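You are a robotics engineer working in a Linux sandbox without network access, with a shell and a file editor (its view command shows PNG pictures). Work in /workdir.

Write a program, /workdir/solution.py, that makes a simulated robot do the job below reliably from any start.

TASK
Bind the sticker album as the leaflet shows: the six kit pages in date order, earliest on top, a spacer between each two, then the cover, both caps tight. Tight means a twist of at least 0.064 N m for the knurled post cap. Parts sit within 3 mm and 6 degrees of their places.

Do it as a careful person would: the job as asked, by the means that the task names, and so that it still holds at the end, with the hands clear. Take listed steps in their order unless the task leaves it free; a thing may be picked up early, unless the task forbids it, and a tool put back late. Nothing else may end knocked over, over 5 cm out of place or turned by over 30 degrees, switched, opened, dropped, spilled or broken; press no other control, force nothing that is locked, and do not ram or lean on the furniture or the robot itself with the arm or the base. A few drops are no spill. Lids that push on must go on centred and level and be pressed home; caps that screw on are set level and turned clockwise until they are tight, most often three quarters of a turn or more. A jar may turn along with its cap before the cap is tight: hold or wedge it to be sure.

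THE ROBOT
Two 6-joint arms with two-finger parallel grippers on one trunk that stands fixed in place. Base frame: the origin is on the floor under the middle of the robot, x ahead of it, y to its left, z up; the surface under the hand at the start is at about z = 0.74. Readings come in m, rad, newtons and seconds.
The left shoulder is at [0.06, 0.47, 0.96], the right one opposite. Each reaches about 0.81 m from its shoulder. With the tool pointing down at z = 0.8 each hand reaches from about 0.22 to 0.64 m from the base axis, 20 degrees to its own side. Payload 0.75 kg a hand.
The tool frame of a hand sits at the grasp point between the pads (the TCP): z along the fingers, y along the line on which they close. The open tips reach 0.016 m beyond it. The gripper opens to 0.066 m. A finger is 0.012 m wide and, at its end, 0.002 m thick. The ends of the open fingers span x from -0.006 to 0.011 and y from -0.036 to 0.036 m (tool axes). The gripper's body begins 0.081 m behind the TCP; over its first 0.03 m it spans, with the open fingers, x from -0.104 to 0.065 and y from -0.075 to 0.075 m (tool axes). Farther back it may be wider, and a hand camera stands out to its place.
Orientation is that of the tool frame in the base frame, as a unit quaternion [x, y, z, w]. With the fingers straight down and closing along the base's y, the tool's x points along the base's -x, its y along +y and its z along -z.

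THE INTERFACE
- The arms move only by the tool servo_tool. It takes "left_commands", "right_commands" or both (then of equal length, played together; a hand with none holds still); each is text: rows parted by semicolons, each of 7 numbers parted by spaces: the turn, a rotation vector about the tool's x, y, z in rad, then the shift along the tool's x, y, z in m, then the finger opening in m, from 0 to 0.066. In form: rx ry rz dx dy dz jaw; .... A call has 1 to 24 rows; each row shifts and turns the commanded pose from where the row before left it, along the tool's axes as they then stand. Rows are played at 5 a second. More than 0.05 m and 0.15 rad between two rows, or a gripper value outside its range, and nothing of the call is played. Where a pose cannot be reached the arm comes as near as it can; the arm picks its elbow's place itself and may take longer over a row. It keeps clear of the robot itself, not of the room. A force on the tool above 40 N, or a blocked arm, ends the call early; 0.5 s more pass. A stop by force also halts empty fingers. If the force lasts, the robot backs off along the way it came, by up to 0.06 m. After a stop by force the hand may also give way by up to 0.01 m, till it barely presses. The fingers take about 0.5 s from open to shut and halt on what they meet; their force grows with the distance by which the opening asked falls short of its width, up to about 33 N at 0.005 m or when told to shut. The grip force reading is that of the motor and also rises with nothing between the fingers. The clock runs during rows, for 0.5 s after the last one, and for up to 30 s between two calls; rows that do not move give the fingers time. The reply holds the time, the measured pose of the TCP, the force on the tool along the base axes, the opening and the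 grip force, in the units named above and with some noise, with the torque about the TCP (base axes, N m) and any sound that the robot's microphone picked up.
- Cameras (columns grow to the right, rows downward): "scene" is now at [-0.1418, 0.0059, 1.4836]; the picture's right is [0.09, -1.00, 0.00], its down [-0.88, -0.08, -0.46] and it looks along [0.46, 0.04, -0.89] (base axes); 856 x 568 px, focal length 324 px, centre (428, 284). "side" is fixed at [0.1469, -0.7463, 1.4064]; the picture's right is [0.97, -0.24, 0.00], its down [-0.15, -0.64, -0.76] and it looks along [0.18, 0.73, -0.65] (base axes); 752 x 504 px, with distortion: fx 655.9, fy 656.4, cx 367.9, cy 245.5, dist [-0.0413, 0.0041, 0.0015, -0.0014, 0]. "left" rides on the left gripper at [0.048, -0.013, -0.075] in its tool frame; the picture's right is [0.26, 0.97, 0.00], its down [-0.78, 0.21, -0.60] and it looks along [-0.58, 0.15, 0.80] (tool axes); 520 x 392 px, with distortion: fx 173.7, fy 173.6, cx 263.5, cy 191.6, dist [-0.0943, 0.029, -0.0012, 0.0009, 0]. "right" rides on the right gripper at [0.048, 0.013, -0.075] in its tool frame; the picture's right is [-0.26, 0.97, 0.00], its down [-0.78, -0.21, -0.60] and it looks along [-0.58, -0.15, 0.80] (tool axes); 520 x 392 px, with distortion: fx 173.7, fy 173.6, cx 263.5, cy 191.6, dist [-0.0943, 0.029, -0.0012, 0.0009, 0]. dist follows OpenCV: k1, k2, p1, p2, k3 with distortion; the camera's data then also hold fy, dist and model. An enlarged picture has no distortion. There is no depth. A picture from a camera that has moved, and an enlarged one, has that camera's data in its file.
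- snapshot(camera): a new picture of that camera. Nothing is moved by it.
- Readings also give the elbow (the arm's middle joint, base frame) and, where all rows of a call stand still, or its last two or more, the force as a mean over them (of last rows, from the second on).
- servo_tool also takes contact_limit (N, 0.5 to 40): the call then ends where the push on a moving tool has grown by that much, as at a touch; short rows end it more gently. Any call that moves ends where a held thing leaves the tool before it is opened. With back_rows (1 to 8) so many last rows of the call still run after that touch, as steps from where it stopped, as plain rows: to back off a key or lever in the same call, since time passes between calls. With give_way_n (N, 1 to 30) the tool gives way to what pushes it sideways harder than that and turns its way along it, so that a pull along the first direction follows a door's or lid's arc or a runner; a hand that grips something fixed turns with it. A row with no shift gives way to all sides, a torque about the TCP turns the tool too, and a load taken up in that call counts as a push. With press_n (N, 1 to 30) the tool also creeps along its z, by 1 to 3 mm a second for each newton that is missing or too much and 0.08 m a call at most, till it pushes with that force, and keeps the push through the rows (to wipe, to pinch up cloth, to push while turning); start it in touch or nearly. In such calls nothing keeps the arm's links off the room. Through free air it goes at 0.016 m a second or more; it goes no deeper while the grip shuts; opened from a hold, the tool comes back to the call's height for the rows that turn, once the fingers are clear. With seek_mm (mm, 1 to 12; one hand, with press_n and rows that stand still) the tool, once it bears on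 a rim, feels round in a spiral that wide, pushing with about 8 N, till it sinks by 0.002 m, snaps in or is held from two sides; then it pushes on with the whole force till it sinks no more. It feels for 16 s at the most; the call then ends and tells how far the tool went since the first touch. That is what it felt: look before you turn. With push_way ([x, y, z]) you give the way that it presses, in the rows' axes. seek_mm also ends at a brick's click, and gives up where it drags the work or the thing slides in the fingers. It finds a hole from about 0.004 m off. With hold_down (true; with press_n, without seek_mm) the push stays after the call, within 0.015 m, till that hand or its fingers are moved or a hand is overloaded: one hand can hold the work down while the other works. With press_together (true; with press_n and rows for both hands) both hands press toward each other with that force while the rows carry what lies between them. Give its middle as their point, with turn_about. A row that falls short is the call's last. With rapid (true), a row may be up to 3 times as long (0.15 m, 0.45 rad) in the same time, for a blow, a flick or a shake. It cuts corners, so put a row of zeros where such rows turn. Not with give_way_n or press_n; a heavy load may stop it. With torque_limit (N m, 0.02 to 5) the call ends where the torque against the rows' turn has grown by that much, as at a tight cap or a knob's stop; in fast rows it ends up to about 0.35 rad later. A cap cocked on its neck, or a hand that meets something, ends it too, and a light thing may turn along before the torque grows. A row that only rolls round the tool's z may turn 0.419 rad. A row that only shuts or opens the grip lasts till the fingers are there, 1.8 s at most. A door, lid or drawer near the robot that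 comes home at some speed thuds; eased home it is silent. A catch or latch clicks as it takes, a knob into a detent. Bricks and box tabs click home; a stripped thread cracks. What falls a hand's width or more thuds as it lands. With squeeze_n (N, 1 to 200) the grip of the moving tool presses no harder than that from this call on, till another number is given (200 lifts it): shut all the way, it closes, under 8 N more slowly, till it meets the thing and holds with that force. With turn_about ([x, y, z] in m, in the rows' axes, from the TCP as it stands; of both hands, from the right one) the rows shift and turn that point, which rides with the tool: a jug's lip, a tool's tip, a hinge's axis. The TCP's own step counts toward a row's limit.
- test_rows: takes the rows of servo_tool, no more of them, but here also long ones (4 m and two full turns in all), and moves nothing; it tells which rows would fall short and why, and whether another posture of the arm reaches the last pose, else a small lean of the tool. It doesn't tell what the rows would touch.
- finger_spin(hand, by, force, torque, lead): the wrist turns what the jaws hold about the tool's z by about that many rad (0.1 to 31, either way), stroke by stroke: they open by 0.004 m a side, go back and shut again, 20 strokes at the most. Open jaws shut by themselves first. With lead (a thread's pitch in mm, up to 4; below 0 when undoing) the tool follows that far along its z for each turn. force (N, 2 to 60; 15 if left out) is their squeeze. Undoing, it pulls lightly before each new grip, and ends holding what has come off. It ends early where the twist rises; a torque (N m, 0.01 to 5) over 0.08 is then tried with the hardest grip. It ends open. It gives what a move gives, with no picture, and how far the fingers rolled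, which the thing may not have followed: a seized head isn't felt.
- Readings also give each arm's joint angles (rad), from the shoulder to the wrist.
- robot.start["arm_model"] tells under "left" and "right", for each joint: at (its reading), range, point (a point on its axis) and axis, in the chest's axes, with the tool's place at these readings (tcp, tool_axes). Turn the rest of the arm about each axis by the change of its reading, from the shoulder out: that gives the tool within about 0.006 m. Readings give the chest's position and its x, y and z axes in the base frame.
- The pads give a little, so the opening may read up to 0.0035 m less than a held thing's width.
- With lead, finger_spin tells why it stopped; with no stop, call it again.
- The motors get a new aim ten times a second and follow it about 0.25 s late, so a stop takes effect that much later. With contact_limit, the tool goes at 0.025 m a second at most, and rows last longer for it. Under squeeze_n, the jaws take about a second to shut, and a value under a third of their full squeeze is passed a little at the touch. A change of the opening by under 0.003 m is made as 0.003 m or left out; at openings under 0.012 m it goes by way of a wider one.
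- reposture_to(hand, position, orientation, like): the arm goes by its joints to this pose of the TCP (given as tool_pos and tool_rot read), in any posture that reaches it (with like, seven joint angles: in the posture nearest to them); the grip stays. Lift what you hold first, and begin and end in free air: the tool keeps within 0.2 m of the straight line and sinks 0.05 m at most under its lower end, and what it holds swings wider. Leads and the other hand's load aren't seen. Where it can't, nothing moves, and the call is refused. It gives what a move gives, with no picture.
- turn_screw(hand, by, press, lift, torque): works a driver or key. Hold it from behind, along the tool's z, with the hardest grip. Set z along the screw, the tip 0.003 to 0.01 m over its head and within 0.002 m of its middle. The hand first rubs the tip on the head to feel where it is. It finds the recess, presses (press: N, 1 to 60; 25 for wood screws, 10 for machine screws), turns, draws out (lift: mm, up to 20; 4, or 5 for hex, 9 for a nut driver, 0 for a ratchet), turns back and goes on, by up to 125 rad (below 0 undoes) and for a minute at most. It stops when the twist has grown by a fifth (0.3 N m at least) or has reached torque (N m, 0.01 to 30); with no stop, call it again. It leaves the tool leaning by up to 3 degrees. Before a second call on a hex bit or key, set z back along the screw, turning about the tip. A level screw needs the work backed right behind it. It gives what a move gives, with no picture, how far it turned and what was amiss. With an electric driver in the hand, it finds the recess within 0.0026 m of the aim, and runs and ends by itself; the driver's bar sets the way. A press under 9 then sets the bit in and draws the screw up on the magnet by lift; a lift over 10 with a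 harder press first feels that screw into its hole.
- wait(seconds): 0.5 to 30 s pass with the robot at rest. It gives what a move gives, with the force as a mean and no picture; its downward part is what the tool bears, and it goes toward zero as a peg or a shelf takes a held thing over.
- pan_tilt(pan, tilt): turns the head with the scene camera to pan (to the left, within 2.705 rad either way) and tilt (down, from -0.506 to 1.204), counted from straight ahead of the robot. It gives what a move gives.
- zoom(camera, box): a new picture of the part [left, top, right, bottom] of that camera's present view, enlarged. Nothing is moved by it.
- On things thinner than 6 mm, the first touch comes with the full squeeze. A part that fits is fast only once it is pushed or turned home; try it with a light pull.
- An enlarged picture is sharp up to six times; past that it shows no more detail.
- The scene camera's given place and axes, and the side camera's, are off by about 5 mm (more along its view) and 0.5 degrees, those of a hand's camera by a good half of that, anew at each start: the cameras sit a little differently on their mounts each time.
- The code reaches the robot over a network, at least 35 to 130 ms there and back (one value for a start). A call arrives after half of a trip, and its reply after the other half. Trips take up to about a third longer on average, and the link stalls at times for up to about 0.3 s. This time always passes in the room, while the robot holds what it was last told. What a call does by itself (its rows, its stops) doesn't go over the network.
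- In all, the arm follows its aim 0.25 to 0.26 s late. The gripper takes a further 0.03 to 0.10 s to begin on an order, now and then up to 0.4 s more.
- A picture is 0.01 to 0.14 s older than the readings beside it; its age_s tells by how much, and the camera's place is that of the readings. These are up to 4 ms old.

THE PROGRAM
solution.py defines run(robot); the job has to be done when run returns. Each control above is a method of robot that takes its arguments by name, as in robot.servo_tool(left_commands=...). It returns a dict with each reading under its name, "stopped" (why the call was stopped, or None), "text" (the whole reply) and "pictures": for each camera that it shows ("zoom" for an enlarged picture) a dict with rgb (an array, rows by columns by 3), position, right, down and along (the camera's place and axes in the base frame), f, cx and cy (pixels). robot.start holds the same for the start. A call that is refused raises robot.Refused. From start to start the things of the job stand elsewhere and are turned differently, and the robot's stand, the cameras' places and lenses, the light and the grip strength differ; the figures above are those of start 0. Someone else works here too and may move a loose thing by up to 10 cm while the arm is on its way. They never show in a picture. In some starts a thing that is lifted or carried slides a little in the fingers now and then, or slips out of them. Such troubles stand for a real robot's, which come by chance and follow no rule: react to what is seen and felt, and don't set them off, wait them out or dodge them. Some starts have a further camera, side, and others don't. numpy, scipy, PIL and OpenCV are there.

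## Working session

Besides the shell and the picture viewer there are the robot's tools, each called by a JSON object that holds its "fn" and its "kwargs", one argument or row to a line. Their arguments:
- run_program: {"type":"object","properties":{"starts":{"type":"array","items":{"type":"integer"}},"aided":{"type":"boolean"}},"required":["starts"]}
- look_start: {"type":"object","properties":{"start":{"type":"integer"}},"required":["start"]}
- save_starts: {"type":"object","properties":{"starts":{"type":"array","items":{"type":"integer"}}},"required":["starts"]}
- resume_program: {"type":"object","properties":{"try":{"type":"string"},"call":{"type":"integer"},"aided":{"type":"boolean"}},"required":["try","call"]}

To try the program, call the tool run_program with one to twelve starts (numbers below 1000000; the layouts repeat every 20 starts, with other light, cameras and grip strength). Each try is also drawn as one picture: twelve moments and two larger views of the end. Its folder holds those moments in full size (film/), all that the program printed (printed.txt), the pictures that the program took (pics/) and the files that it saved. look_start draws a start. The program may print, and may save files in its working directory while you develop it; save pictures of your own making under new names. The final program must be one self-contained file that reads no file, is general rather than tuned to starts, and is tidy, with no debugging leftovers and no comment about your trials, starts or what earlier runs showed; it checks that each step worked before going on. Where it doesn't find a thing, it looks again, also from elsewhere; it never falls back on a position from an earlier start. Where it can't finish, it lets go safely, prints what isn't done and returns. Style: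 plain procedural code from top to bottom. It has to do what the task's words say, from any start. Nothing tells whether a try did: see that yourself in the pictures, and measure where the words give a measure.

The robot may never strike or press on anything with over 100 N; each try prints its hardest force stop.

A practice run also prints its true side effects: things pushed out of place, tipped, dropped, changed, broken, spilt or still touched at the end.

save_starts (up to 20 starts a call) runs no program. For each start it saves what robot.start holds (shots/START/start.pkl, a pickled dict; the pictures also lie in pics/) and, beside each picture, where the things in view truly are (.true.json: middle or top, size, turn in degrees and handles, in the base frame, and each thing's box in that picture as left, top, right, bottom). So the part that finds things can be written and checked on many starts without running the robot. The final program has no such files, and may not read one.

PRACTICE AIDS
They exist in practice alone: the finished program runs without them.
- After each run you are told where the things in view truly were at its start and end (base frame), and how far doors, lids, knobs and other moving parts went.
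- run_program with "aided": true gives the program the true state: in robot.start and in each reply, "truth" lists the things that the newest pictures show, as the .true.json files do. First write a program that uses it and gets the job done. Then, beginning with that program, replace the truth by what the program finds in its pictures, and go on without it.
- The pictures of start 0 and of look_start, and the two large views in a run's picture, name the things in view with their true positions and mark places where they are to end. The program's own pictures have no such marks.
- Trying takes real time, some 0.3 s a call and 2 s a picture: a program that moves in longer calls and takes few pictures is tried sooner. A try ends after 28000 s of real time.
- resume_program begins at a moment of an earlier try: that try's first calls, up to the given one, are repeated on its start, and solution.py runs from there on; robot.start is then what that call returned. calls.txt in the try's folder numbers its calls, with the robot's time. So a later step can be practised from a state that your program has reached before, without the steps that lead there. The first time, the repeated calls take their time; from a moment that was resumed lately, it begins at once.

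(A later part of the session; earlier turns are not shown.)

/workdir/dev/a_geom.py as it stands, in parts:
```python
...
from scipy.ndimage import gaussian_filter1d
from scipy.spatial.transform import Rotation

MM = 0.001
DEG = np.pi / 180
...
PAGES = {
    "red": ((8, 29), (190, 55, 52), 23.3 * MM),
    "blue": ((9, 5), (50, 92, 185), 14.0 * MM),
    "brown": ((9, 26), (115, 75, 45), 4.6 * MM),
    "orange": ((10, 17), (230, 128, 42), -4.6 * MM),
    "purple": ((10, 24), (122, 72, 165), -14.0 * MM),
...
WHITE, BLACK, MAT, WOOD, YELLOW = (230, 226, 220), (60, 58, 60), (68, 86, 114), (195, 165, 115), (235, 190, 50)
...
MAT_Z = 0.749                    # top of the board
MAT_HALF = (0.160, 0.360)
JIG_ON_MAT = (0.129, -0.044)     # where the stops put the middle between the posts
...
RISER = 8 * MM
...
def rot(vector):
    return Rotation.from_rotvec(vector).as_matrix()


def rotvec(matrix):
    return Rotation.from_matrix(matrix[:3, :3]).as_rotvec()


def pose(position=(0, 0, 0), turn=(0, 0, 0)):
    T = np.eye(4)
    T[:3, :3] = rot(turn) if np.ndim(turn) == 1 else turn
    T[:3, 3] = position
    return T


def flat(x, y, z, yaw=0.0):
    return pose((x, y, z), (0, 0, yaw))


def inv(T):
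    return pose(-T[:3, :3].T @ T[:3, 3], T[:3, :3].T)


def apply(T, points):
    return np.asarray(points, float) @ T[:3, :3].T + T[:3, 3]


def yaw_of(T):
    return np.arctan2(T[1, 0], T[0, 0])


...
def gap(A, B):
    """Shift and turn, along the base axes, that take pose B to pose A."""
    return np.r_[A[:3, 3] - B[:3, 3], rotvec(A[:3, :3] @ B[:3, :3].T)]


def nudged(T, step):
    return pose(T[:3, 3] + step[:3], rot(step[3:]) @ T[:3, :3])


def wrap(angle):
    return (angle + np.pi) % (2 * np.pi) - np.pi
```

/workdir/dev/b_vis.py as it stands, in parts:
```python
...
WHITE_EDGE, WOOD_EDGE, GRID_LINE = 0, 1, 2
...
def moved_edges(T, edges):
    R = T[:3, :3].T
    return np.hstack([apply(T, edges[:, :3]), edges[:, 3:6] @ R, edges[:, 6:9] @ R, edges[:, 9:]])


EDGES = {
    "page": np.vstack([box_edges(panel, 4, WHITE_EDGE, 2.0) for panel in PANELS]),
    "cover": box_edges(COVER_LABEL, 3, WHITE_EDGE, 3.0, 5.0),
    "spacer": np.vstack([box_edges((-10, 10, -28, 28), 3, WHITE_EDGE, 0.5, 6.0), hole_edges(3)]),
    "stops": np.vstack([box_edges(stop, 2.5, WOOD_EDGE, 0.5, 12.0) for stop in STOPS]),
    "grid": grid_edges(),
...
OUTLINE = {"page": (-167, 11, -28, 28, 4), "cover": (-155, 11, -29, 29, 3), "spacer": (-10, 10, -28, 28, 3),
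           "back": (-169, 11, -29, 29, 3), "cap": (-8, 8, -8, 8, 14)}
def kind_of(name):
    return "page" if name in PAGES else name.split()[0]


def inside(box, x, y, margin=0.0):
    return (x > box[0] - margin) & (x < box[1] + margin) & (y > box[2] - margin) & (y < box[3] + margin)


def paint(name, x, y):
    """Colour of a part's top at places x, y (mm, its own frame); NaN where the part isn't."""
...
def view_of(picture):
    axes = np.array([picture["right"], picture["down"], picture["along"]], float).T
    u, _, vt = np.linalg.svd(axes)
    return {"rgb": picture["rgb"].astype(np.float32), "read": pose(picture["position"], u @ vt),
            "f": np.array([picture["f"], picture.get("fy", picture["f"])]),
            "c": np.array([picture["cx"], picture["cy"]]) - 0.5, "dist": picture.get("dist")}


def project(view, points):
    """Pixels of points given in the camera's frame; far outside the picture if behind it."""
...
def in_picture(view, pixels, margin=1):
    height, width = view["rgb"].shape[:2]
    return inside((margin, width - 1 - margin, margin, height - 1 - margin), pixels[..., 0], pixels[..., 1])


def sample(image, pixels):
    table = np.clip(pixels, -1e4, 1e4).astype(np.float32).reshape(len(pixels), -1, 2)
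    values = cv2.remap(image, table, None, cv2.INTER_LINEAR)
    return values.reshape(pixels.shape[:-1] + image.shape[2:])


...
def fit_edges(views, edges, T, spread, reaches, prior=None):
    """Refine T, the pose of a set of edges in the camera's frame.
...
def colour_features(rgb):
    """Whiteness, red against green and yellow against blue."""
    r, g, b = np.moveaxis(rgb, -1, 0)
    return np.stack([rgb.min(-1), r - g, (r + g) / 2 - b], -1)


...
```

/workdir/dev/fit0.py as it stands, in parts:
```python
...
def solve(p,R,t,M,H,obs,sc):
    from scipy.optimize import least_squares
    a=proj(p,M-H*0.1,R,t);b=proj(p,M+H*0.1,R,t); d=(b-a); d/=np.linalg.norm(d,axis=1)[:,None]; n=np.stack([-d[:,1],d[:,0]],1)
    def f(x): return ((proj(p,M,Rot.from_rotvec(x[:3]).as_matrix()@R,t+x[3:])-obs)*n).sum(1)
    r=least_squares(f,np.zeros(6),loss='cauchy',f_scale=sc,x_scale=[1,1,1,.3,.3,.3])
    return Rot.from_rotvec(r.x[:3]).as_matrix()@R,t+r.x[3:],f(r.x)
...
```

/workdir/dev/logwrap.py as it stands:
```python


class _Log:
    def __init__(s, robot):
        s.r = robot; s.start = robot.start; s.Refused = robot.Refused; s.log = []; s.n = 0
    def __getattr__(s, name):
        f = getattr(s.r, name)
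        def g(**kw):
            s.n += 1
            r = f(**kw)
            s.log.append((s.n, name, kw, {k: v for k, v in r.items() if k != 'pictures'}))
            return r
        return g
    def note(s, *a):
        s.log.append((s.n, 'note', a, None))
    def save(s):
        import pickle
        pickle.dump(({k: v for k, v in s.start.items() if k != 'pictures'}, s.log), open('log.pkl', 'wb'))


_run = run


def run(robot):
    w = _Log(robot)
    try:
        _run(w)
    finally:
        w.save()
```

View /workdir/tmp/a.png

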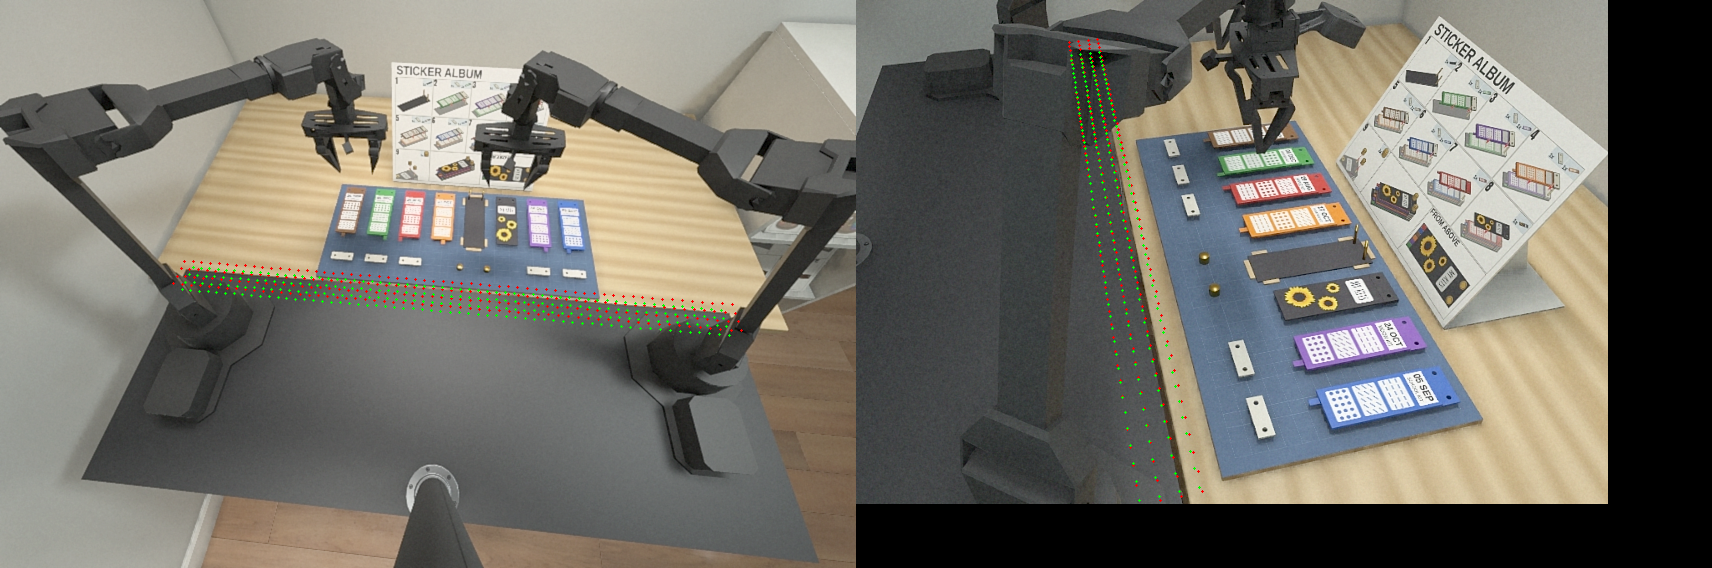

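```bash
cd /workdir
cat > dev/c_arm.py <<'E'

# ---------------------------------------------------------------- the arms
# An arm is steered by its "tips" frame: the tool's axes, at the middle between the fingertips.

JOINTS = [0, 1, 3, 4, 5, 6]
OPEN = 0.066
DOWN = np.diag([-1.0, 1.0, -1.0])
DEAD_BAND = np.array([2.5, 19.0, 8.0, 4.5, 4.5, 4.5]) * 1e-3      # half of each joint's friction lag, rad
SAG = np.array([0.0, 19.0, 8.0, 0.0, 0.0, 0.0]) * 1e-3            # the joint's mean offset from its aim
WRIST_REACH = 0.597
LOCAL_ERROR = np.array([0.5 * MM] * 3 + [0.12 * DEG] * 3)


def make_arm(start, name):
    model = start["arm_model"][name]
    chest = np.array(start["chest position"])
    axes = np.array(model["axis"])[JOINTS]
    arm = {"name": name, "at": np.array(model["at"])[JOINTS], "range": np.array(model["range"])[JOINTS],
           "axes": axes / np.linalg.norm(axes, axis=1)[:, None], "points": np.array(model["point"])[JOINTS] + chest,
           "home": pose(chest + model["tcp"], Rotation.from_matrix(np.transpose(model["tool_axes"])).as_matrix()),
           "way": np.zeros(6), "sag": SAG.copy(), "jaw": OPEN, "held": None, "tips": pose((0.003, 0, 0.016)),
           "known": False, "parked": False}
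    note_readings(arm, start)
    arm["aim"] = arm["read"]
    arm["mount"] = inv(arm["read"]) @ view_of(start["pictures"][name])["read"]
    # Errors of the readings: joint offsets, camera mount, stand, and a rest that changes from place to place.
    arm["error"] = np.zeros(24)
    arm["doubt"] = np.diag(np.r_[[0.01] * 3, 0.03, 0.02, 0.08, [0.003] * 3, [0.008] * 3,
                                 [0.012] * 3, [0.008] * 3, LOCAL_ERROR] ** 2)
    arm["last_look"] = arm["read"]
    return arm


def forward(arm, q):
    """Tool pose and Jacobian at joint angles q."""
    T, axes, points = np.eye(4), [], []
    for axis, point, turn in zip(arm["axes"], arm["points"], rot(arm["axes"] * (q - arm["at"])[:, None])):
        axes.append(T[:3, :3] @ axis)
        points.append(apply(T, point))
        T = T @ pose(point - turn @ point, turn)
    T = T @ arm["home"]
    return T, np.vstack([np.cross(axes, T[:3, 3] - np.array(points)).T, np.transpose(axes)])


def joints_for(arm, T, q):
    for _ in range(30):
        now, J = forward(arm, q)
        miss = gap(T, now)
        if abs(miss).max() < 2e-6:
            break
        step = np.linalg.solve(J.T @ J + 1e-7 * np.eye(6), J.T @ miss)
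        q = q + step * min(1.0, 0.3 / abs(step).max())
        q[2] = max(q[2], 0.1)
    return q


def note_readings(arm, reply):
    name = arm["name"]
    arm["read"] = pose(reply[name + "_tool_pos"], Rotation.from_quat(reply[name + "_tool_rot"]).as_matrix())
    arm["q"] = joints_for(arm, arm["read"], np.array(reply[name + "_joint angles"])[JOINTS])
    arm["width"] = reply[name + "_gripper_width"]
    arm["force"] = np.array(reply[name + "_contact_force"])
    arm["torque"] = np.array(reply[name + "_torque"])


def error_map(arm, q):
    """How the errors of the readings shift and turn the tool at joint angles q."""
    T, J = forward(arm, q)
    stand = np.eye(6)
    stand[:3, 3:] = np.cross(np.eye(3), T[:3, 3] - (0.45, 0.0, MAT_Z)).T
    return np.hstack([J, np.kron(np.eye(2), T[:3, :3]), stand, np.eye(6)])


def true_tool(arm):
    return nudged(arm["read"], error_map(arm, arm["q"]) @ arm["error"])


def tips_of(arm):
    return true_tool(arm) @ arm["tips"]


def joints_at(arm, tips, q):
    """The joint readings at which the fingertips truly have this pose."""
    tool = tips @ inv(arm["tips"])
    for _ in range(2):
        q = joints_for(arm, nudged(tool, -error_map(arm, q) @ arm["error"]), q)
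    return q


def learn_error(arm, tool, doubt):
    """Kalman update from a true tool pose that was seen with this covariance."""
    keep = np.ones(24)
    keep[18:] = np.exp(-np.linalg.norm(gap(arm["read"], arm["last_look"]) * [1, 1, 1, 0.2, 0.2, 0.2]) / 0.1 - 0.1)
    x = arm["error"] * keep
    P = arm["doubt"] * np.outer(keep, keep) + np.diag((1 - keep ** 2) * np.r_[np.zeros(18), LOCAL_ERROR] ** 2)
    A = error_map(arm, arm["q"])
    gain = P @ A.T @ np.linalg.inv(A @ P @ A.T + doubt)
    arm["error"] = x + gain @ (gap(tool, arm["read"]) - A @ x)
    arm["doubt"] = P - gain @ A @ P
    arm["last_look"], arm["known"] = arm["read"], True


def send(job, arm, aims, **options):
    """Play commanded tool poses as rows. Gives the reason if the robot stopped early."""
    for first in range(0, len(aims), 24):
        rows = []
        for aim in aims[first:first + 24]:
            step = inv(arm["aim"]) @ aim
            rows.append(" ".join("%.7f" % v for v in [*rotvec(step), *step[:3, 3], arm["jaw"]]))
            arm["aim"] = aim
        reply = job["robot"].servo_tool(**{arm["name"] + "_commands": "; ".join(rows)}, **options)
        for each in job["arms"]:
            note_readings(each, reply)
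        arm["parked"] = False
        if reply["stopped"]:
            print(arm["name"], "arm stopped:", reply["stopped"])
            arm["aim"], arm["way"] = arm["read"], np.zeros(6)
            return reply["stopped"]
    return None


def follow(job, arm, path, **options):
    """Move through joint angles; each joint's aim leads by its friction lag."""
    aims, before, last = [], arm["q"], arm["aim"]
    for q in path:
        arm["way"] = np.clip(arm["way"] + (q - before) / 0.003, -1, 1)
        aim = forward(arm, q - arm["sag"] + DEAD_BAND * arm["way"])[0]
        whole = gap(aim, last)
        count = int(max(np.linalg.norm(whole[:3]) / 0.048, np.linalg.norm(whole[3:]) / 0.145)) + 1
        aims += [nudged(last, whole * (k + 1) / count) for k in range(count)]
        before, last = q, aim
    return send(job, arm, aims, **options)


def line(arm, waypoints, step):
    """Joint angles along straight lines from where the fingertips are through these poses."""
    path, here, q = [], tips_of(arm), arm["q"]
    for there in waypoints:
        whole = gap(there, here)
        count = int(max(np.linalg.norm(whole[:3]) / step, np.linalg.norm(whole[3:]) / 0.11)) + 1
        for k in range(count):
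            q = joints_at(arm, nudged(here, whole * (k + 1) / count), q)
            path.append(q)
        here = there
    return path


def move(job, arm, *waypoints, step=0.03, **options):
    return follow(job, arm, line(arm, waypoints, step), **options)


def raised(T, height):
    return nudged(T, np.array([0, 0, height, 0, 0, 0]))


def at_height(T, z):
    return raised(T, z - T[2, 3])


def settle(job, arm, tips, via=(), step=0.03):
    """Come down to a pose with every joint sliding, which ends far more exactly than a small step does."""
    path = line(arm, via, step)
    q = joints_at(arm, tips, path[-1] if path else arm["q"])
    sinking = q - joints_at(arm, raised(tips, 0.010), q)
    way = np.where(abs(sinking) > 0.002, np.sign(sinking), [1, 1, -1, 1, -1, 1])
    back = sinking + way * [0.010, 0.012, 0.014, 0.020, 0.020, 0.020]
    stop = follow(job, arm, path + [q - back * share for share in (1, 1, 0.66, 0.33, 0)])
    if not stop:
        arm["sag"] = arm["sag"] + arm["q"] - q
    return stop


def set_jaw(job, arm, opening, **options):
    arm["jaw"] = opening
    return send(job, arm, [arm["aim"]] * 2, **options)


def leaning(yaw, pitch):
    """Tool axes with the fingers closing across the heading yaw and the wrist leaning back from it."""
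    return rot([0, 0, yaw]) @ rot([0, -pitch, 0]) @ DOWN


def park(job, arm):
    if not arm["parked"]:
        here = tips_of(arm)
        side = np.sign(arm["points"][0, 1])
        move(job, arm, at_height(here, max(here[2, 3], MAT_Z + 0.11)), pose((0.27, 0.5 * side, 0.97), DOWN), step=0.04)
        arm["parked"] = True

E
cat > dev/d_look.py <<'E'

# ---------------------------------------------------------------- looking

def snapshot(job, camera):
    return view_of(job["robot"].snapshot(camera=camera)["pictures"][camera])


def zoom(job, camera, points):
    """An enlarged picture of these points, given in the camera's frame."""
    wide = job["wide"][camera]
    height, width = wide["rgb"].shape[:2]
    pixels = np.clip(project(wide, np.asarray(points)), 0, (width - 1, height - 1))
    half = np.maximum(np.ptp(pixels, axis=0) / 2, (width / 14, height / 14))
    middle = np.clip((pixels.min(0) + pixels.max(0)) / 2, half, (width, height) - half)
    box = [int(v) for v in (*(middle - half), *(middle + half))]
    return view_of(job["robot"].zoom(camera=camera, box=box)["pictures"]["zoom"])


def corners(box, z=0.0):
    return np.array([[x, y, z] for x in box[:2] for y in box[2:4]])


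def top_view(views, camera, frame, box, size):
    """The pictures redrawn as if seen from above, on the plane of frame; rows run along y, columns along x."""
    x, y = np.meshgrid(np.arange(box[0], box[1], size), np.arange(box[2], box[3], size))
    points = apply(inv(camera) @ frame, np.dstack([x, y, 0 * x]))
    total, count = np.zeros(x.shape + (3,), np.float32), np.zeros(x.shape + (1,), np.float32)
    for view in views:
        pixels = project(view, points)
        blur = 0.35 * np.linalg.norm(pixels[len(x) // 2, 1] - pixels[len(x) // 2, 0]) + 0.1
        shown = in_picture(view, pixels)[..., None]
        total += sample(cv2.GaussianBlur(view["rgb"], (0, 0), blur), pixels) * shown
        count += shown
    return total / np.maximum(count, 1)


def find_board(job):
    """Find the blue mat with the scene camera, and that camera's true pose over it."""
    robot = job["robot"]
    for pan, tilt in ((0.0, 0.92), (0.25, 0.8), (-0.25, 1.05)):
        robot.pan_tilt(pan=pan, tilt=tilt)
        view = job["wide"]["scene"] = snapshot(job, "scene")
        box, size = (0.15, 0.95, -0.7, 0.7), 0.002
        red, _, blue = np.moveaxis(top_view([view], view["read"], flat(0, 0, MAT_Z), box, size), 2, 0)
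        mask = cv2.morphologyEx(((blue > 1.2 * red + 4) & (blue > 35)).astype(np.uint8), cv2.MORPH_OPEN, np.ones((3, 3)))
        outlines = cv2.findContours(mask, cv2.RETR_EXTERNAL, cv2.CHAIN_APPROX_SIMPLE)[0]
        if not outlines:
            continue
        rim = cv2.boxPoints(cv2.minAreaRect(max(outlines, key=cv2.contourArea))) * size + (box[0], box[2])
        short = min(rim[1] - rim[0], rim[2] - rim[1], key=np.linalg.norm)
        yaw = np.arctan(short[1] / short[0])
        board = flat(*rim.mean(0), MAT_Z, yaw) @ flat(np.linalg.norm(short) / 2 - MAT_HALF[0], 0, 0)
        job["board"], job["scene"] = board, view["read"]
        views = board_pictures(job)
        edges = np.vstack([EDGES["grid"], moved_edges(flat(*JIG_ON_MAT, 0), EDGES["stops"])])
        T, _, shown, fitted = fit_edges(views, edges, inv(view["read"]) @ board, [0.01] * 3 + [0.7 * DEG] * 3,
                                        (0.007, 0.004, 0.002, 0.0015))
        if fitted.sum() > 150 and fitted[edges[:, 9] == WOOD_EDGE].mean() > 0.5:
            seen = view["read"] @ T
            job["board"] = flat(seen[0, 3], seen[1, 3], MAT_Z, yaw_of(seen))
            job["scene"] = job["board"] @ inv(T)
            job["back"] = job["board"] @ flat(*JIG_ON_MAT, 0)
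            return views
    raise Unfinished("the board was not found")


SURVEY_BOX = (-0.21, 0.23, -0.46, 0.46)


def board_pictures(job):
    x0, x1, y0, y1 = SURVEY_BOX
    return [zoom(job, "scene", apply(inv(job["scene"]) @ job["board"], corners(half)))
            for half in ((x0, x1, y0, 0.01), (x0, x1, -0.01, y1))]


def matches(image, name, size, count):
    """The best places (score, x, y, yaw) of a part's pattern in a top view of SURVEY_BOX."""
    kind = kind_of(name)
    x0, x1, _, y1, _ = OUTLINE[kind]
    middle = (x0 + x1) / 2
    radius = int(np.hypot((x1 - x0) / 2 + 6, y1 + 6) * MM / size) + 1
    u, v = np.meshgrid(*[np.arange(-radius, radius + 1) * size / MM] * 2)
    channels = slice(0, 3 if kind == "cover" else 1)
    features = colour_features(image)[..., channels]
    energy = (features ** 2).sum(2)
    best, best_yaw = np.full(image.shape[:2], -1.0), np.zeros(image.shape[:2])
    for yaw in np.arange(0, 180 if kind == "spacer" else 360, 4) * DEG:
        x, y = middle + u * np.cos(yaw) + v * np.sin(yaw), v * np.cos(yaw) - u * np.sin(yaw)
        mask = inside(OUTLINE[kind], x, y, 5 if kind == "spacer" else 0).astype(np.float32)
        colour = paint(name, x, y)
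        pattern = colour_features(np.where(np.isnan(colour), np.float32(MAT), colour))[..., channels]
        pattern = (pattern - pattern[mask > 0].mean(0)) * mask[..., None]
        product, spread = 0, cv2.filter2D(energy, -1, mask)
        for k in range(pattern.shape[2]):
            product = product + cv2.filter2D(features[..., k], -1, pattern[..., k])
            spread -= cv2.filter2D(features[..., k], -1, mask) ** 2 / mask.sum()
        score = product / np.sqrt((pattern ** 2).sum() * (np.maximum(spread, 0) + 200 * mask.sum()))
        best_yaw[score > best] = yaw
        best = np.maximum(best, score)
    places = []
    for _ in range(count):
        row, column = np.unravel_index(best.argmax(), best.shape)
        yaw = wrap(best_yaw[row, column])
        centre = flat(SURVEY_BOX[0] + column * size, SURVEY_BOX[2] + row * size, 0, yaw)
        places.append((best[row, column], centre @ flat(-middle * MM, 0, 0)))
        cv2.circle(best, (int(column), int(row)), int(0.014 / size), -1, -1)
    return places


def fit_flat_part(views, camera, kind, T, spread, reaches=(0.004, 0.002, 0.001)):
    """Refine a part's pose T. Gives the pose, how many of its edges fitted, and their share of those in view."""
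    centre = flat(EDGES[kind][:, 0].mean(), 0, 0)
    seen, _, shown, fitted = fit_edges(views, moved_edges(inv(centre), EDGES[kind]), inv(camera) @ T @ centre, spread, reaches)
    return camera @ seen @ inv(centre), fitted.sum(), fitted.sum() / max(shown.sum(), 1)


def frame_colour(views, camera, T):
    """A page's colour between its white panels, as a share of their white."""
    border = [[x, y, 4] for x in (-14.5, -43.8, -78.4, -112.5, -149) for y in range(-20, 21, 5)]
    white = [[x, y, 4] for x in (-49, -74, -83, -108, -117, -142) for y in range(-16, 17, 4)]
    found = []
    for points in (border, white):
        pixels = [project(view, apply(inv(camera) @ T, np.array(points) * MM)) for view in views]
        found.append(np.median(np.vstack([sample(view["rgb"], p[:, None])[in_picture(view, p), 0]
                                          for view, p in zip(views, pixels)]), axis=0))
    return found[0] / found[1]


def hue_and_value(share):
    return np.r_[(share - share.mean()) / np.linalg.norm(share - share.mean()), share.max()]


def on_posts(job, T):
    return np.linalg.norm(gap(T, job["back"])[:2]) < 0.004


def survey(job, views=None):
    """Find all loose parts with the scene camera."""
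    if views is None:
        for arm in job["arms"]:
            park(job, arm)
        views = board_pictures(job)
    camera, size = job["scene"], 0.002
    image = top_view(views, camera, raised(job["board"], 0.010), SURVEY_BOX, size)
    found = {"page": [], "cover": [], "spacer": []}
    for name, count in (("red", 24), ("cover", 3), ("spacer", 14)):
        kind = kind_of(name)
        tries = []
        for score, place in matches(image, name, size, count):
            if score > 0.45:
                guess = raised(job["board"] @ place, RISER - 0.001)
                turned = guess @ flat(2 * EDGES[kind][:, 0].mean(), 0, 0, np.pi)
                for T in (guess, turned) if kind == "page" else (guess,):
                    T, _, share = fit_flat_part(views, camera, kind, T, [0.004, 0.004, 0.004, 0.02, 0.02, 0.05])
                    tries.append((share + 0.2 * score, share, T))
        for _, share, T in sorted(tries, key=lambda t: -t[0]):
            centre = apply(T, EDGES[kind][:, :3].mean(0))
            if share > 0.5 and all(np.linalg.norm(centre - apply(U, EDGES[kind][:, :3].mean(0))) > (0.015 if kind == "spacer" else 0.04)
                                   for U in found[kind]):
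                found[kind].append(T)
    loose = {kind: [T for T in poses if not on_posts(job, T)] for kind, poses in found.items()}
    parts = {"cover": T for T in loose["cover"][:1]}
    parts.update({"spacer %d" % k: T for k, T in enumerate(loose["spacer"])})
    names = [name for name in PAGES if name not in job["bound"]]
    if loose["page"] and names:
        cost = [[np.linalg.norm(hue_and_value(frame_colour(views, camera, T)) - hue_and_value(np.divide(PAGES[name][1], WHITE))) ** 2
                 for name in names] for T in loose["page"]]
        parts.update({names[n]: loose["page"][p] for p, n in zip(*linear_sum_assignment(cost)) if cost[p][n] < 0.4})
    job["parts"] = parts
    return views

E
sed -i 's/^from scipy.spatial.transform import Rotation/from scipy.optimize import linear_sum_assignment\nfrom scipy.spatial.transform import Rotation/' dev/a_geom.py
cat >> dev/a_geom.py <<'E'

class Unfinished(Exception):
    """The job can't be carried on."""

E
cat > dev/exp4.py <<'E'

def run(robot):
    import time
    start = robot.start
    job = {"robot": robot, "arms": [make_arm(start, n) for n in ("left", "right")], "bound": [], "parts": {},
           "wide": {n: view_of(start["pictures"][n]) for n in ("left", "right")}}
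    for arm in job["arms"]:
        park(job, arm)
        zoom(job, arm["name"], apply(inv(arm["mount"]) @ arm["tips"], [[0.012,0.045,0],[0.012,-0.045,0],[-0.015,0.045,-0.015],[-0.015,-0.045,-0.015]]))
    t=time.time()
    views = find_board(job)
    survey(job, views)
    print('board', job['board'][:2,3].round(4), round(yaw_of(job['board'])/DEG,2), '%.1f s'%(time.time()-t))
    for n,T in sorted(job['parts'].items(),key=lambda a:-a[1][1,3]):
        L=inv(job['board'])@T
        print(n,(L[:3,3]*1e3).round(1),(rotvec(L)/DEG).round(1))
E
cat > dev/build.sh <<'E'
#!/bin/bash
# usage: build.sh main_file [nolog]
cd /workdir
cat dev/a_geom.py dev/b_vis.py dev/c_arm.py dev/d_look.py $(ls dev/[e-h]_*.py 2>/dev/null) $1 > solution.py
[ -z "$2" ] && cat dev/logwrap.py >> solution.py
python3 -m py_compile solution.py && wc -l solution.py
E
chmod +x dev/build.sh; dev/build.sh dev/exp4.py
```

```text
730 solution.py
```

{"fn": "run_program", "kwargs": {
  "starts": [1,15,10,18]
}}

```text
start 1: the program ran to its end; ended at 7 s after 8 calls; force stops 0; side effects: none; picture: runs/008_start1/film.png
truly, at the start (base frame, m): green winter kit page middle [0.441, 0.15, 0.759], turned -90.0 degrees; spacer strip middle [0.29, 0.23, 0.758], turned -90.0 degrees; purple moon kit page middle [0.441, -0.29, 0.759], turned -90.0 degrees; spacer strip middle [0.29, 0.14, 0.758], turned -90.0 degrees; orange pumpkin kit page middle [0.441, -0.026, 0.759], turned -90.0 degrees; spacer strip middle [0.29, 0.05, 0.758], turned -90.0 degrees; brown acorn kit page middle [0.441, 0.238, 0.759], turned -90.0 degrees; spacer strip middle [0.29, -0.28, 0.758], turned -90.0 degrees; blue school kit page middle [0.441, -0.378, 0.759], turned -90.0 degrees; spacer strip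 middle [0.29, -0.37, 0.758], turned -90.0 degrees; red apple kit page middle [0.441, 0.062, 0.759], turned -90.0 degrees; album front cover middle [0.447, -0.202, 0.757], turned -90.0 degrees; knurled post cap middle [0.285, -0.079, 0.756], turned 90.0 degrees; knurled post cap middle [0.285, -0.149, 0.756], turned 90.0 degrees; album back cover middle [0.44, -0.114, 0.769], turned -90.0 degrees; album board middle [0.39, -0.07, 0.748], turned -90.0 degrees
truly, at the end (base frame, m): green winter kit page middle [0.441, 0.15, 0.759], turned -90.0 degrees; spacer strip middle [0.29, 0.23, 0.758], turned -90.0 degrees; purple moon kit page middle [0.441, -0.29, 0.759], turned -90.0 degrees; spacer strip middle [0.29, 0.14, 0.758], turned -90.0 degrees; orange pumpkin kit page middle [0.441, -0.026, 0.759], turned -90.0 degrees; spacer strip middle [0.29, 0.05, 0.758], turned -90.0 degrees; brown acorn kit page middle [0.441, 0.238, 0.759], turned -90.0 degrees; spacer strip middle [0.29, -0.28, 0.758], turned -90.0 degrees; blue school kit page middle [0.441, -0.378, 0.759], turned -90.0 degrees; spacer strip middle [0.29, -0.37, 0.758], turned -90.0 degrees; red apple kit page middle [0.441, 0.062, 0.759], turned -90.0 degrees; album front cover middle [0.447, -0.202, 0.757], turned -90.0 degrees; knurled post cap middle [0.285, -0.079, 0.756], turned 90.0 degrees; knurled post cap middle [0.285, -0.149, 0.756], turned 90.0 degrees
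board [ 0.3843 -0.0741] -0.34 22.4 s
brown [129.3 307.9   7.7] [-0.  0. -0.]
spacer 3 [-101.6  299.    11.1] [ 0.3 -1.6  0.3]
green [129.7 220.    7.4] [-0.  -0.2 -0.1]
spacer 4 [-101.7  209.3   11.4] [ 0.4 -0.9  0.1]
red [129.3 131.9   7.8] [ 0.1 -0.1 -0. ]
spacer 2 [-101.8  119.8   11.6] [-0.  -1.5 -0. ]
orange [130.5  43.7   6.4] [-0.1 -0.2 -0.1]
cover [ 127.3 -131.3   10.7] [-0.2 -0.8  0.1]
spacer 0 [-101.2 -209.    10.3] [-0.3 -1.  -0.3]
purple [ 129.3 -220.1    8. ] [-0.1 -0.1  0.1]
spacer 1 [-101.2 -298.6   10.6] [-0.1 -1.1 -0.2]
blue [ 129.1 -308.1    8.1] [-0.1 -0.1  0. ]

start 15: the program ran to its end; ended at 8 s after 8 calls; force stops 0; side effects: none; picture: runs/008_start15/film.png
truly, at the start (base frame, m): green winter kit page middle [0.541, 0.15, 0.759], turned -90.0 degrees; spacer strip middle [0.39, 0.23, 0.758], turned -90.0 degrees; purple moon kit page middle [0.541, -0.29, 0.759], turned -90.0 degrees; spacer strip middle [0.39, 0.14, 0.758], turned -90.0 degrees; orange pumpkin kit page middle [0.541, -0.026, 0.759], turned -90.0 degrees; spacer strip middle [0.39, 0.05, 0.758], turned -90.0 degrees; brown acorn kit page middle [0.541, 0.238, 0.759], turned -90.0 degrees; spacer strip middle [0.39, -0.28, 0.758], turned -90.0 degrees; blue school kit page middle [0.541, -0.378, 0.759], turned -90.0 degrees; spacer strip middle [0.39, -0.37, 0.758], turned -90.0 degrees; red apple kit page middle [0.541, 0.062, 0.759], turned -90.0 degrees; album front cover middle [0.547, -0.202, 0.757], turned -90.0 degrees; knurled post cap middle [0.399, -0.094, 0.756], turned -103.0 degrees; knurled post cap middle [0.385, -0.149, 0.756], turned 90.0 degrees; album board middle [0.49, -0.07, 0.748], turned -90.0 degrees; album back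 cover middle [0.54, -0.114, 0.769], turned -90.0 degrees
truly, at the end (base frame, m): green winter kit page middle [0.541, 0.15, 0.759], turned -90.0 degrees; spacer strip middle [0.39, 0.23, 0.758], turned -90.0 degrees; purple moon kit page middle [0.541, -0.29, 0.759], turned -90.0 degrees; spacer strip middle [0.39, 0.14, 0.758], turned -90.0 degrees; orange pumpkin kit page middle [0.541, -0.026, 0.759], turned -90.0 degrees; spacer strip middle [0.39, 0.05, 0.758], turned -90.0 degrees; brown acorn kit page middle [0.541, 0.238, 0.759], turned -90.0 degrees; spacer strip middle [0.39, -0.28, 0.758], turned -90.0 degrees; blue school kit page middle [0.541, -0.378, 0.759], turned -90.0 degrees; spacer strip middle [0.39, -0.37, 0.758], turned -90.0 degrees; red apple kit page middle [0.541, 0.062, 0.759], turned -90.0 degrees; album front cover middle [0.547, -0.202, 0.757], turned -90.0 degrees; knurled post cap middle [0.399, -0.094, 0.756], turned -103.0 degrees; knurled post cap middle [0.385, -0.149, 0.756], turned 90.0 degrees
board [ 0.4955 -0.0588] -0.16 21.3 s
brown [130.5 308.3   6.7] [-0.2 -0.2 -0.1]
spacer 4 [-100.4  299.6    8.9] [ 0.2 -0.8  0.1]
green [130.5 220.1   6.7] [-0.1 -0.2 -0.1]
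spacer 2 [-100.6  209.8    9.1] [ 0.3 -0.8  0.1]
red [131.  132.1   6.4] [ 0.1 -0.3 -0. ]
spacer 0 [-100.9  119.9    9.5] [-0.  -0.6  0.1]
orange [130.6  43.8   6.7] [-0.  -0.2 -0. ]
cover [ 127.6 -131.8    9.8] [ 0.1 -0.6 -0.3]
spacer 3 [-100.4 -209.6    8.7] [-0.3 -0.5 -0.3]
purple [ 129.9 -220.3    7.4] [ 0.  -0.1  0. ]
spacer 1 [-100.7 -299.3    9.2] [-0.2 -1.   0. ]
blue [ 130.  -308.4    7.3] [ 0.  -0.2  0.1]

start 10: the program ran to its end; ended at 7 s after 8 calls; force stops 0; side effects: none; picture: runs/008_start10/film.png
truly, at the start (base frame, m): green winter kit page middle [0.491, 0.15, 0.759], turned -90.0 degrees; spacer strip middle [0.34, 0.23, 0.758], turned -90.0 degrees; purple moon kit page middle [0.491, -0.29, 0.759], turned -90.0 degrees; spacer strip middle [0.34, 0.14, 0.758], turned -90.0 degrees; orange pumpkin kit page middle [0.491, -0.026, 0.759], turned -90.0 degrees; spacer strip middle [0.34, 0.05, 0.758], turned -90.0 degrees; brown acorn kit page middle [0.491, 0.238, 0.759], turned -90.0 degrees; spacer strip middle [0.34, -0.28, 0.758], turned -90.0 degrees; blue school kit page middle [0.491, -0.378, 0.759], turned -90.0 degrees; spacer strip middle [0.34, -0.37, 0.758], turned -90.0 degrees; red apple kit page middle [0.491, 0.062, 0.759], turned -90.0 degrees; album front cover middle [0.497, -0.202, 0.757], turned -90.0 degrees; knurled post cap middle [0.353, -0.085, 0.756], turned -48.0 degrees; knurled post cap middle [0.335, -0.149, 0.756], turned 90.0 degrees; album back cover middle [0.49, -0.114, 0.769], turned -90.0 degrees; album board middle [0.44, -0.07, 0.748], turned -90.0 degrees
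truly, at the end (base frame, m): green winter kit page middle [0.491, 0.15, 0.759], turned -90.0 degrees; spacer strip middle [0.34, 0.23, 0.758], turned -90.0 degrees; purple moon kit page middle [0.491, -0.29, 0.759], turned -90.0 degrees; spacer strip middle [0.34, 0.14, 0.758], turned -90.0 degrees; orange pumpkin kit page middle [0.491, -0.026, 0.759], turned -90.0 degrees; spacer strip middle [0.34, 0.05, 0.758], turned -90.0 degrees; brown acorn kit page middle [0.491, 0.238, 0.759], turned -90.0 degrees; spacer strip middle [0.34, -0.28, 0.758], turned -90.0 degrees; blue school kit page middle [0.491, -0.378, 0.759], turned -90.0 degrees; spacer strip middle [0.34, -0.37, 0.758], turned -90.0 degrees; red apple kit page middle [0.491, 0.062, 0.759], turned -90.0 degrees; album front cover middle [0.497, -0.202, 0.757], turned -90.0 degrees; knurled post cap middle [0.353, -0.085, 0.756], turned -48.0 degrees; knurled post cap middle [0.335, -0.149, 0.756], turned 90.0 degrees
board [ 0.4395 -0.0613] 0.07 21.8 s
brown [128.  307.5   9.2] [ 0.1  0.  -0. ]
spacer 2 [-101.8  298.9   11.1] [ 0.5 -1.2  0.2]
green [128.6 219.8   8.8] [ 0.1 -0.1 -0. ]
spacer 3 [-102.5  209.1   12.1] [ 0.3 -1.5  0.3]
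red [127.9 131.8   9.4] [-0.  0.  0.]
spacer 1 [-102.2  119.8   11.7] [ 0.3 -1.   0.1]
orange [129.   43.8   8.3] [-0.1 -0.1 -0.1]
cover [ 126.  -131.3   11.9] [-0.1 -0.7 -0.4]
spacer 0 [-101.8 -208.7   11. ] [-0.3 -1.6 -0.1]
purple [ 128.3 -219.6    9.2] [-0.  -0.1  0. ]
spacer 4 [-101.4 -298.6   10.6] [-0.3 -1.3 -0. ]
blue [ 128.6 -307.8    8.7] [-0.2 -0.  -0. ]

start 18: the program ran to its end; ended at 7 s after 8 calls; force stops 0; side effects: none; picture: runs/008_start18/film.png
truly, at the start (base frame, m): green winter kit page middle [0.541, 0.3, 0.759], turned -90.0 degrees; spacer strip middle [0.39, 0.38, 0.758], turned -90.0 degrees; purple moon kit page middle [0.541, -0.14, 0.759], turned -90.0 degrees; spacer strip middle [0.39, 0.29, 0.758], turned -90.0 degrees; orange pumpkin kit page middle [0.541, 0.124, 0.759], turned -90.0 degrees; spacer strip middle [0.39, 0.2, 0.758], turned -90.0 degrees; brown acorn kit page middle [0.541, 0.388, 0.759], turned -90.0 degrees; spacer strip middle [0.39, -0.13, 0.758], turned -90.0 degrees; blue school kit page middle [0.541, -0.228, 0.759], turned -90.0 degrees; spacer strip middle [0.39, -0.22, 0.758], turned -90.0 degrees; red apple kit page middle [0.541, 0.212, 0.759], turned -90.0 degrees; album front cover middle [0.547, -0.052, 0.757], turned -90.0 degrees; knurled post cap middle [0.385, 0.071, 0.756], turned 90.0 degrees; knurled post cap middle [0.385, 0.001, 0.756], turned 90.0 degrees; album board middle [0.49, 0.08, 0.748], turned -90.0 degrees; album back cover middle [0.54, 0.036, 0.769], turned -90.0 degrees
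truly, at the end (base frame, m): green winter kit page middle [0.541, 0.3, 0.759], turned -90.0 degrees; spacer strip middle [0.39, 0.38, 0.758], turned -90.0 degrees; purple moon kit page middle [0.541, -0.14, 0.759], turned -90.0 degrees; spacer strip middle [0.39, 0.29, 0.758], turned -90.0 degrees; orange pumpkin kit page middle [0.541, 0.124, 0.759], turned -90.0 degrees; spacer strip middle [0.39, 0.2, 0.758], turned -90.0 degrees; brown acorn kit page middle [0.541, 0.388, 0.759], turned -90.0 degrees; spacer strip middle [0.39, -0.13, 0.758], turned -90.0 degrees; blue school kit page middle [0.541, -0.228, 0.759], turned -90.0 degrees; spacer strip middle [0.39, -0.22, 0.758], turned -90.0 degrees; red apple kit page middle [0.541, 0.212, 0.759], turned -90.0 degrees; album front cover middle [0.547, -0.052, 0.757], turned -90.0 degrees; knurled post cap middle [0.385, 0.071, 0.756], turned 90.0 degrees; knurled post cap middle [0.385, 0.001, 0.756], turned 90.0 degrees
board [0.5003 0.086 ] -0.15 22.0 s
brown [128.8 307.8   8.4] [ 0.1 -0.  -0. ]
spacer 1 [-100.7  299.3    9.2] [ 0.4 -1.   0.1]
green [128.9 219.8   8.3] [ 0. -0. -0.]
spacer 3 [-101.   209.3    9.6] [ 0.7 -1.   0.3]
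red [128.4 131.8   8.8] [ 0.1 -0.  -0. ]
spacer 4 [-101.5  119.3   10.4] [ 0.8 -1.1  0.3]
orange [128.5  43.8   8.7] [-0. -0. -0.]
cover [ 127.8 -132.1    9.2] [-0.3 -0.  -0.2]
spacer 2 [-102.4 -209.3   11.4] [-0.1 -0.9 -0.3]
purple [ 129.2 -220.     8.2] [-0.2 -0.1 -0. ]
spacer 0 [-101.6 -299.2   10.4] [ -1.5   0.8 179.5]
blue [ 128.9 -307.9    8.5] [-0.2 -0.1  0. ]
```

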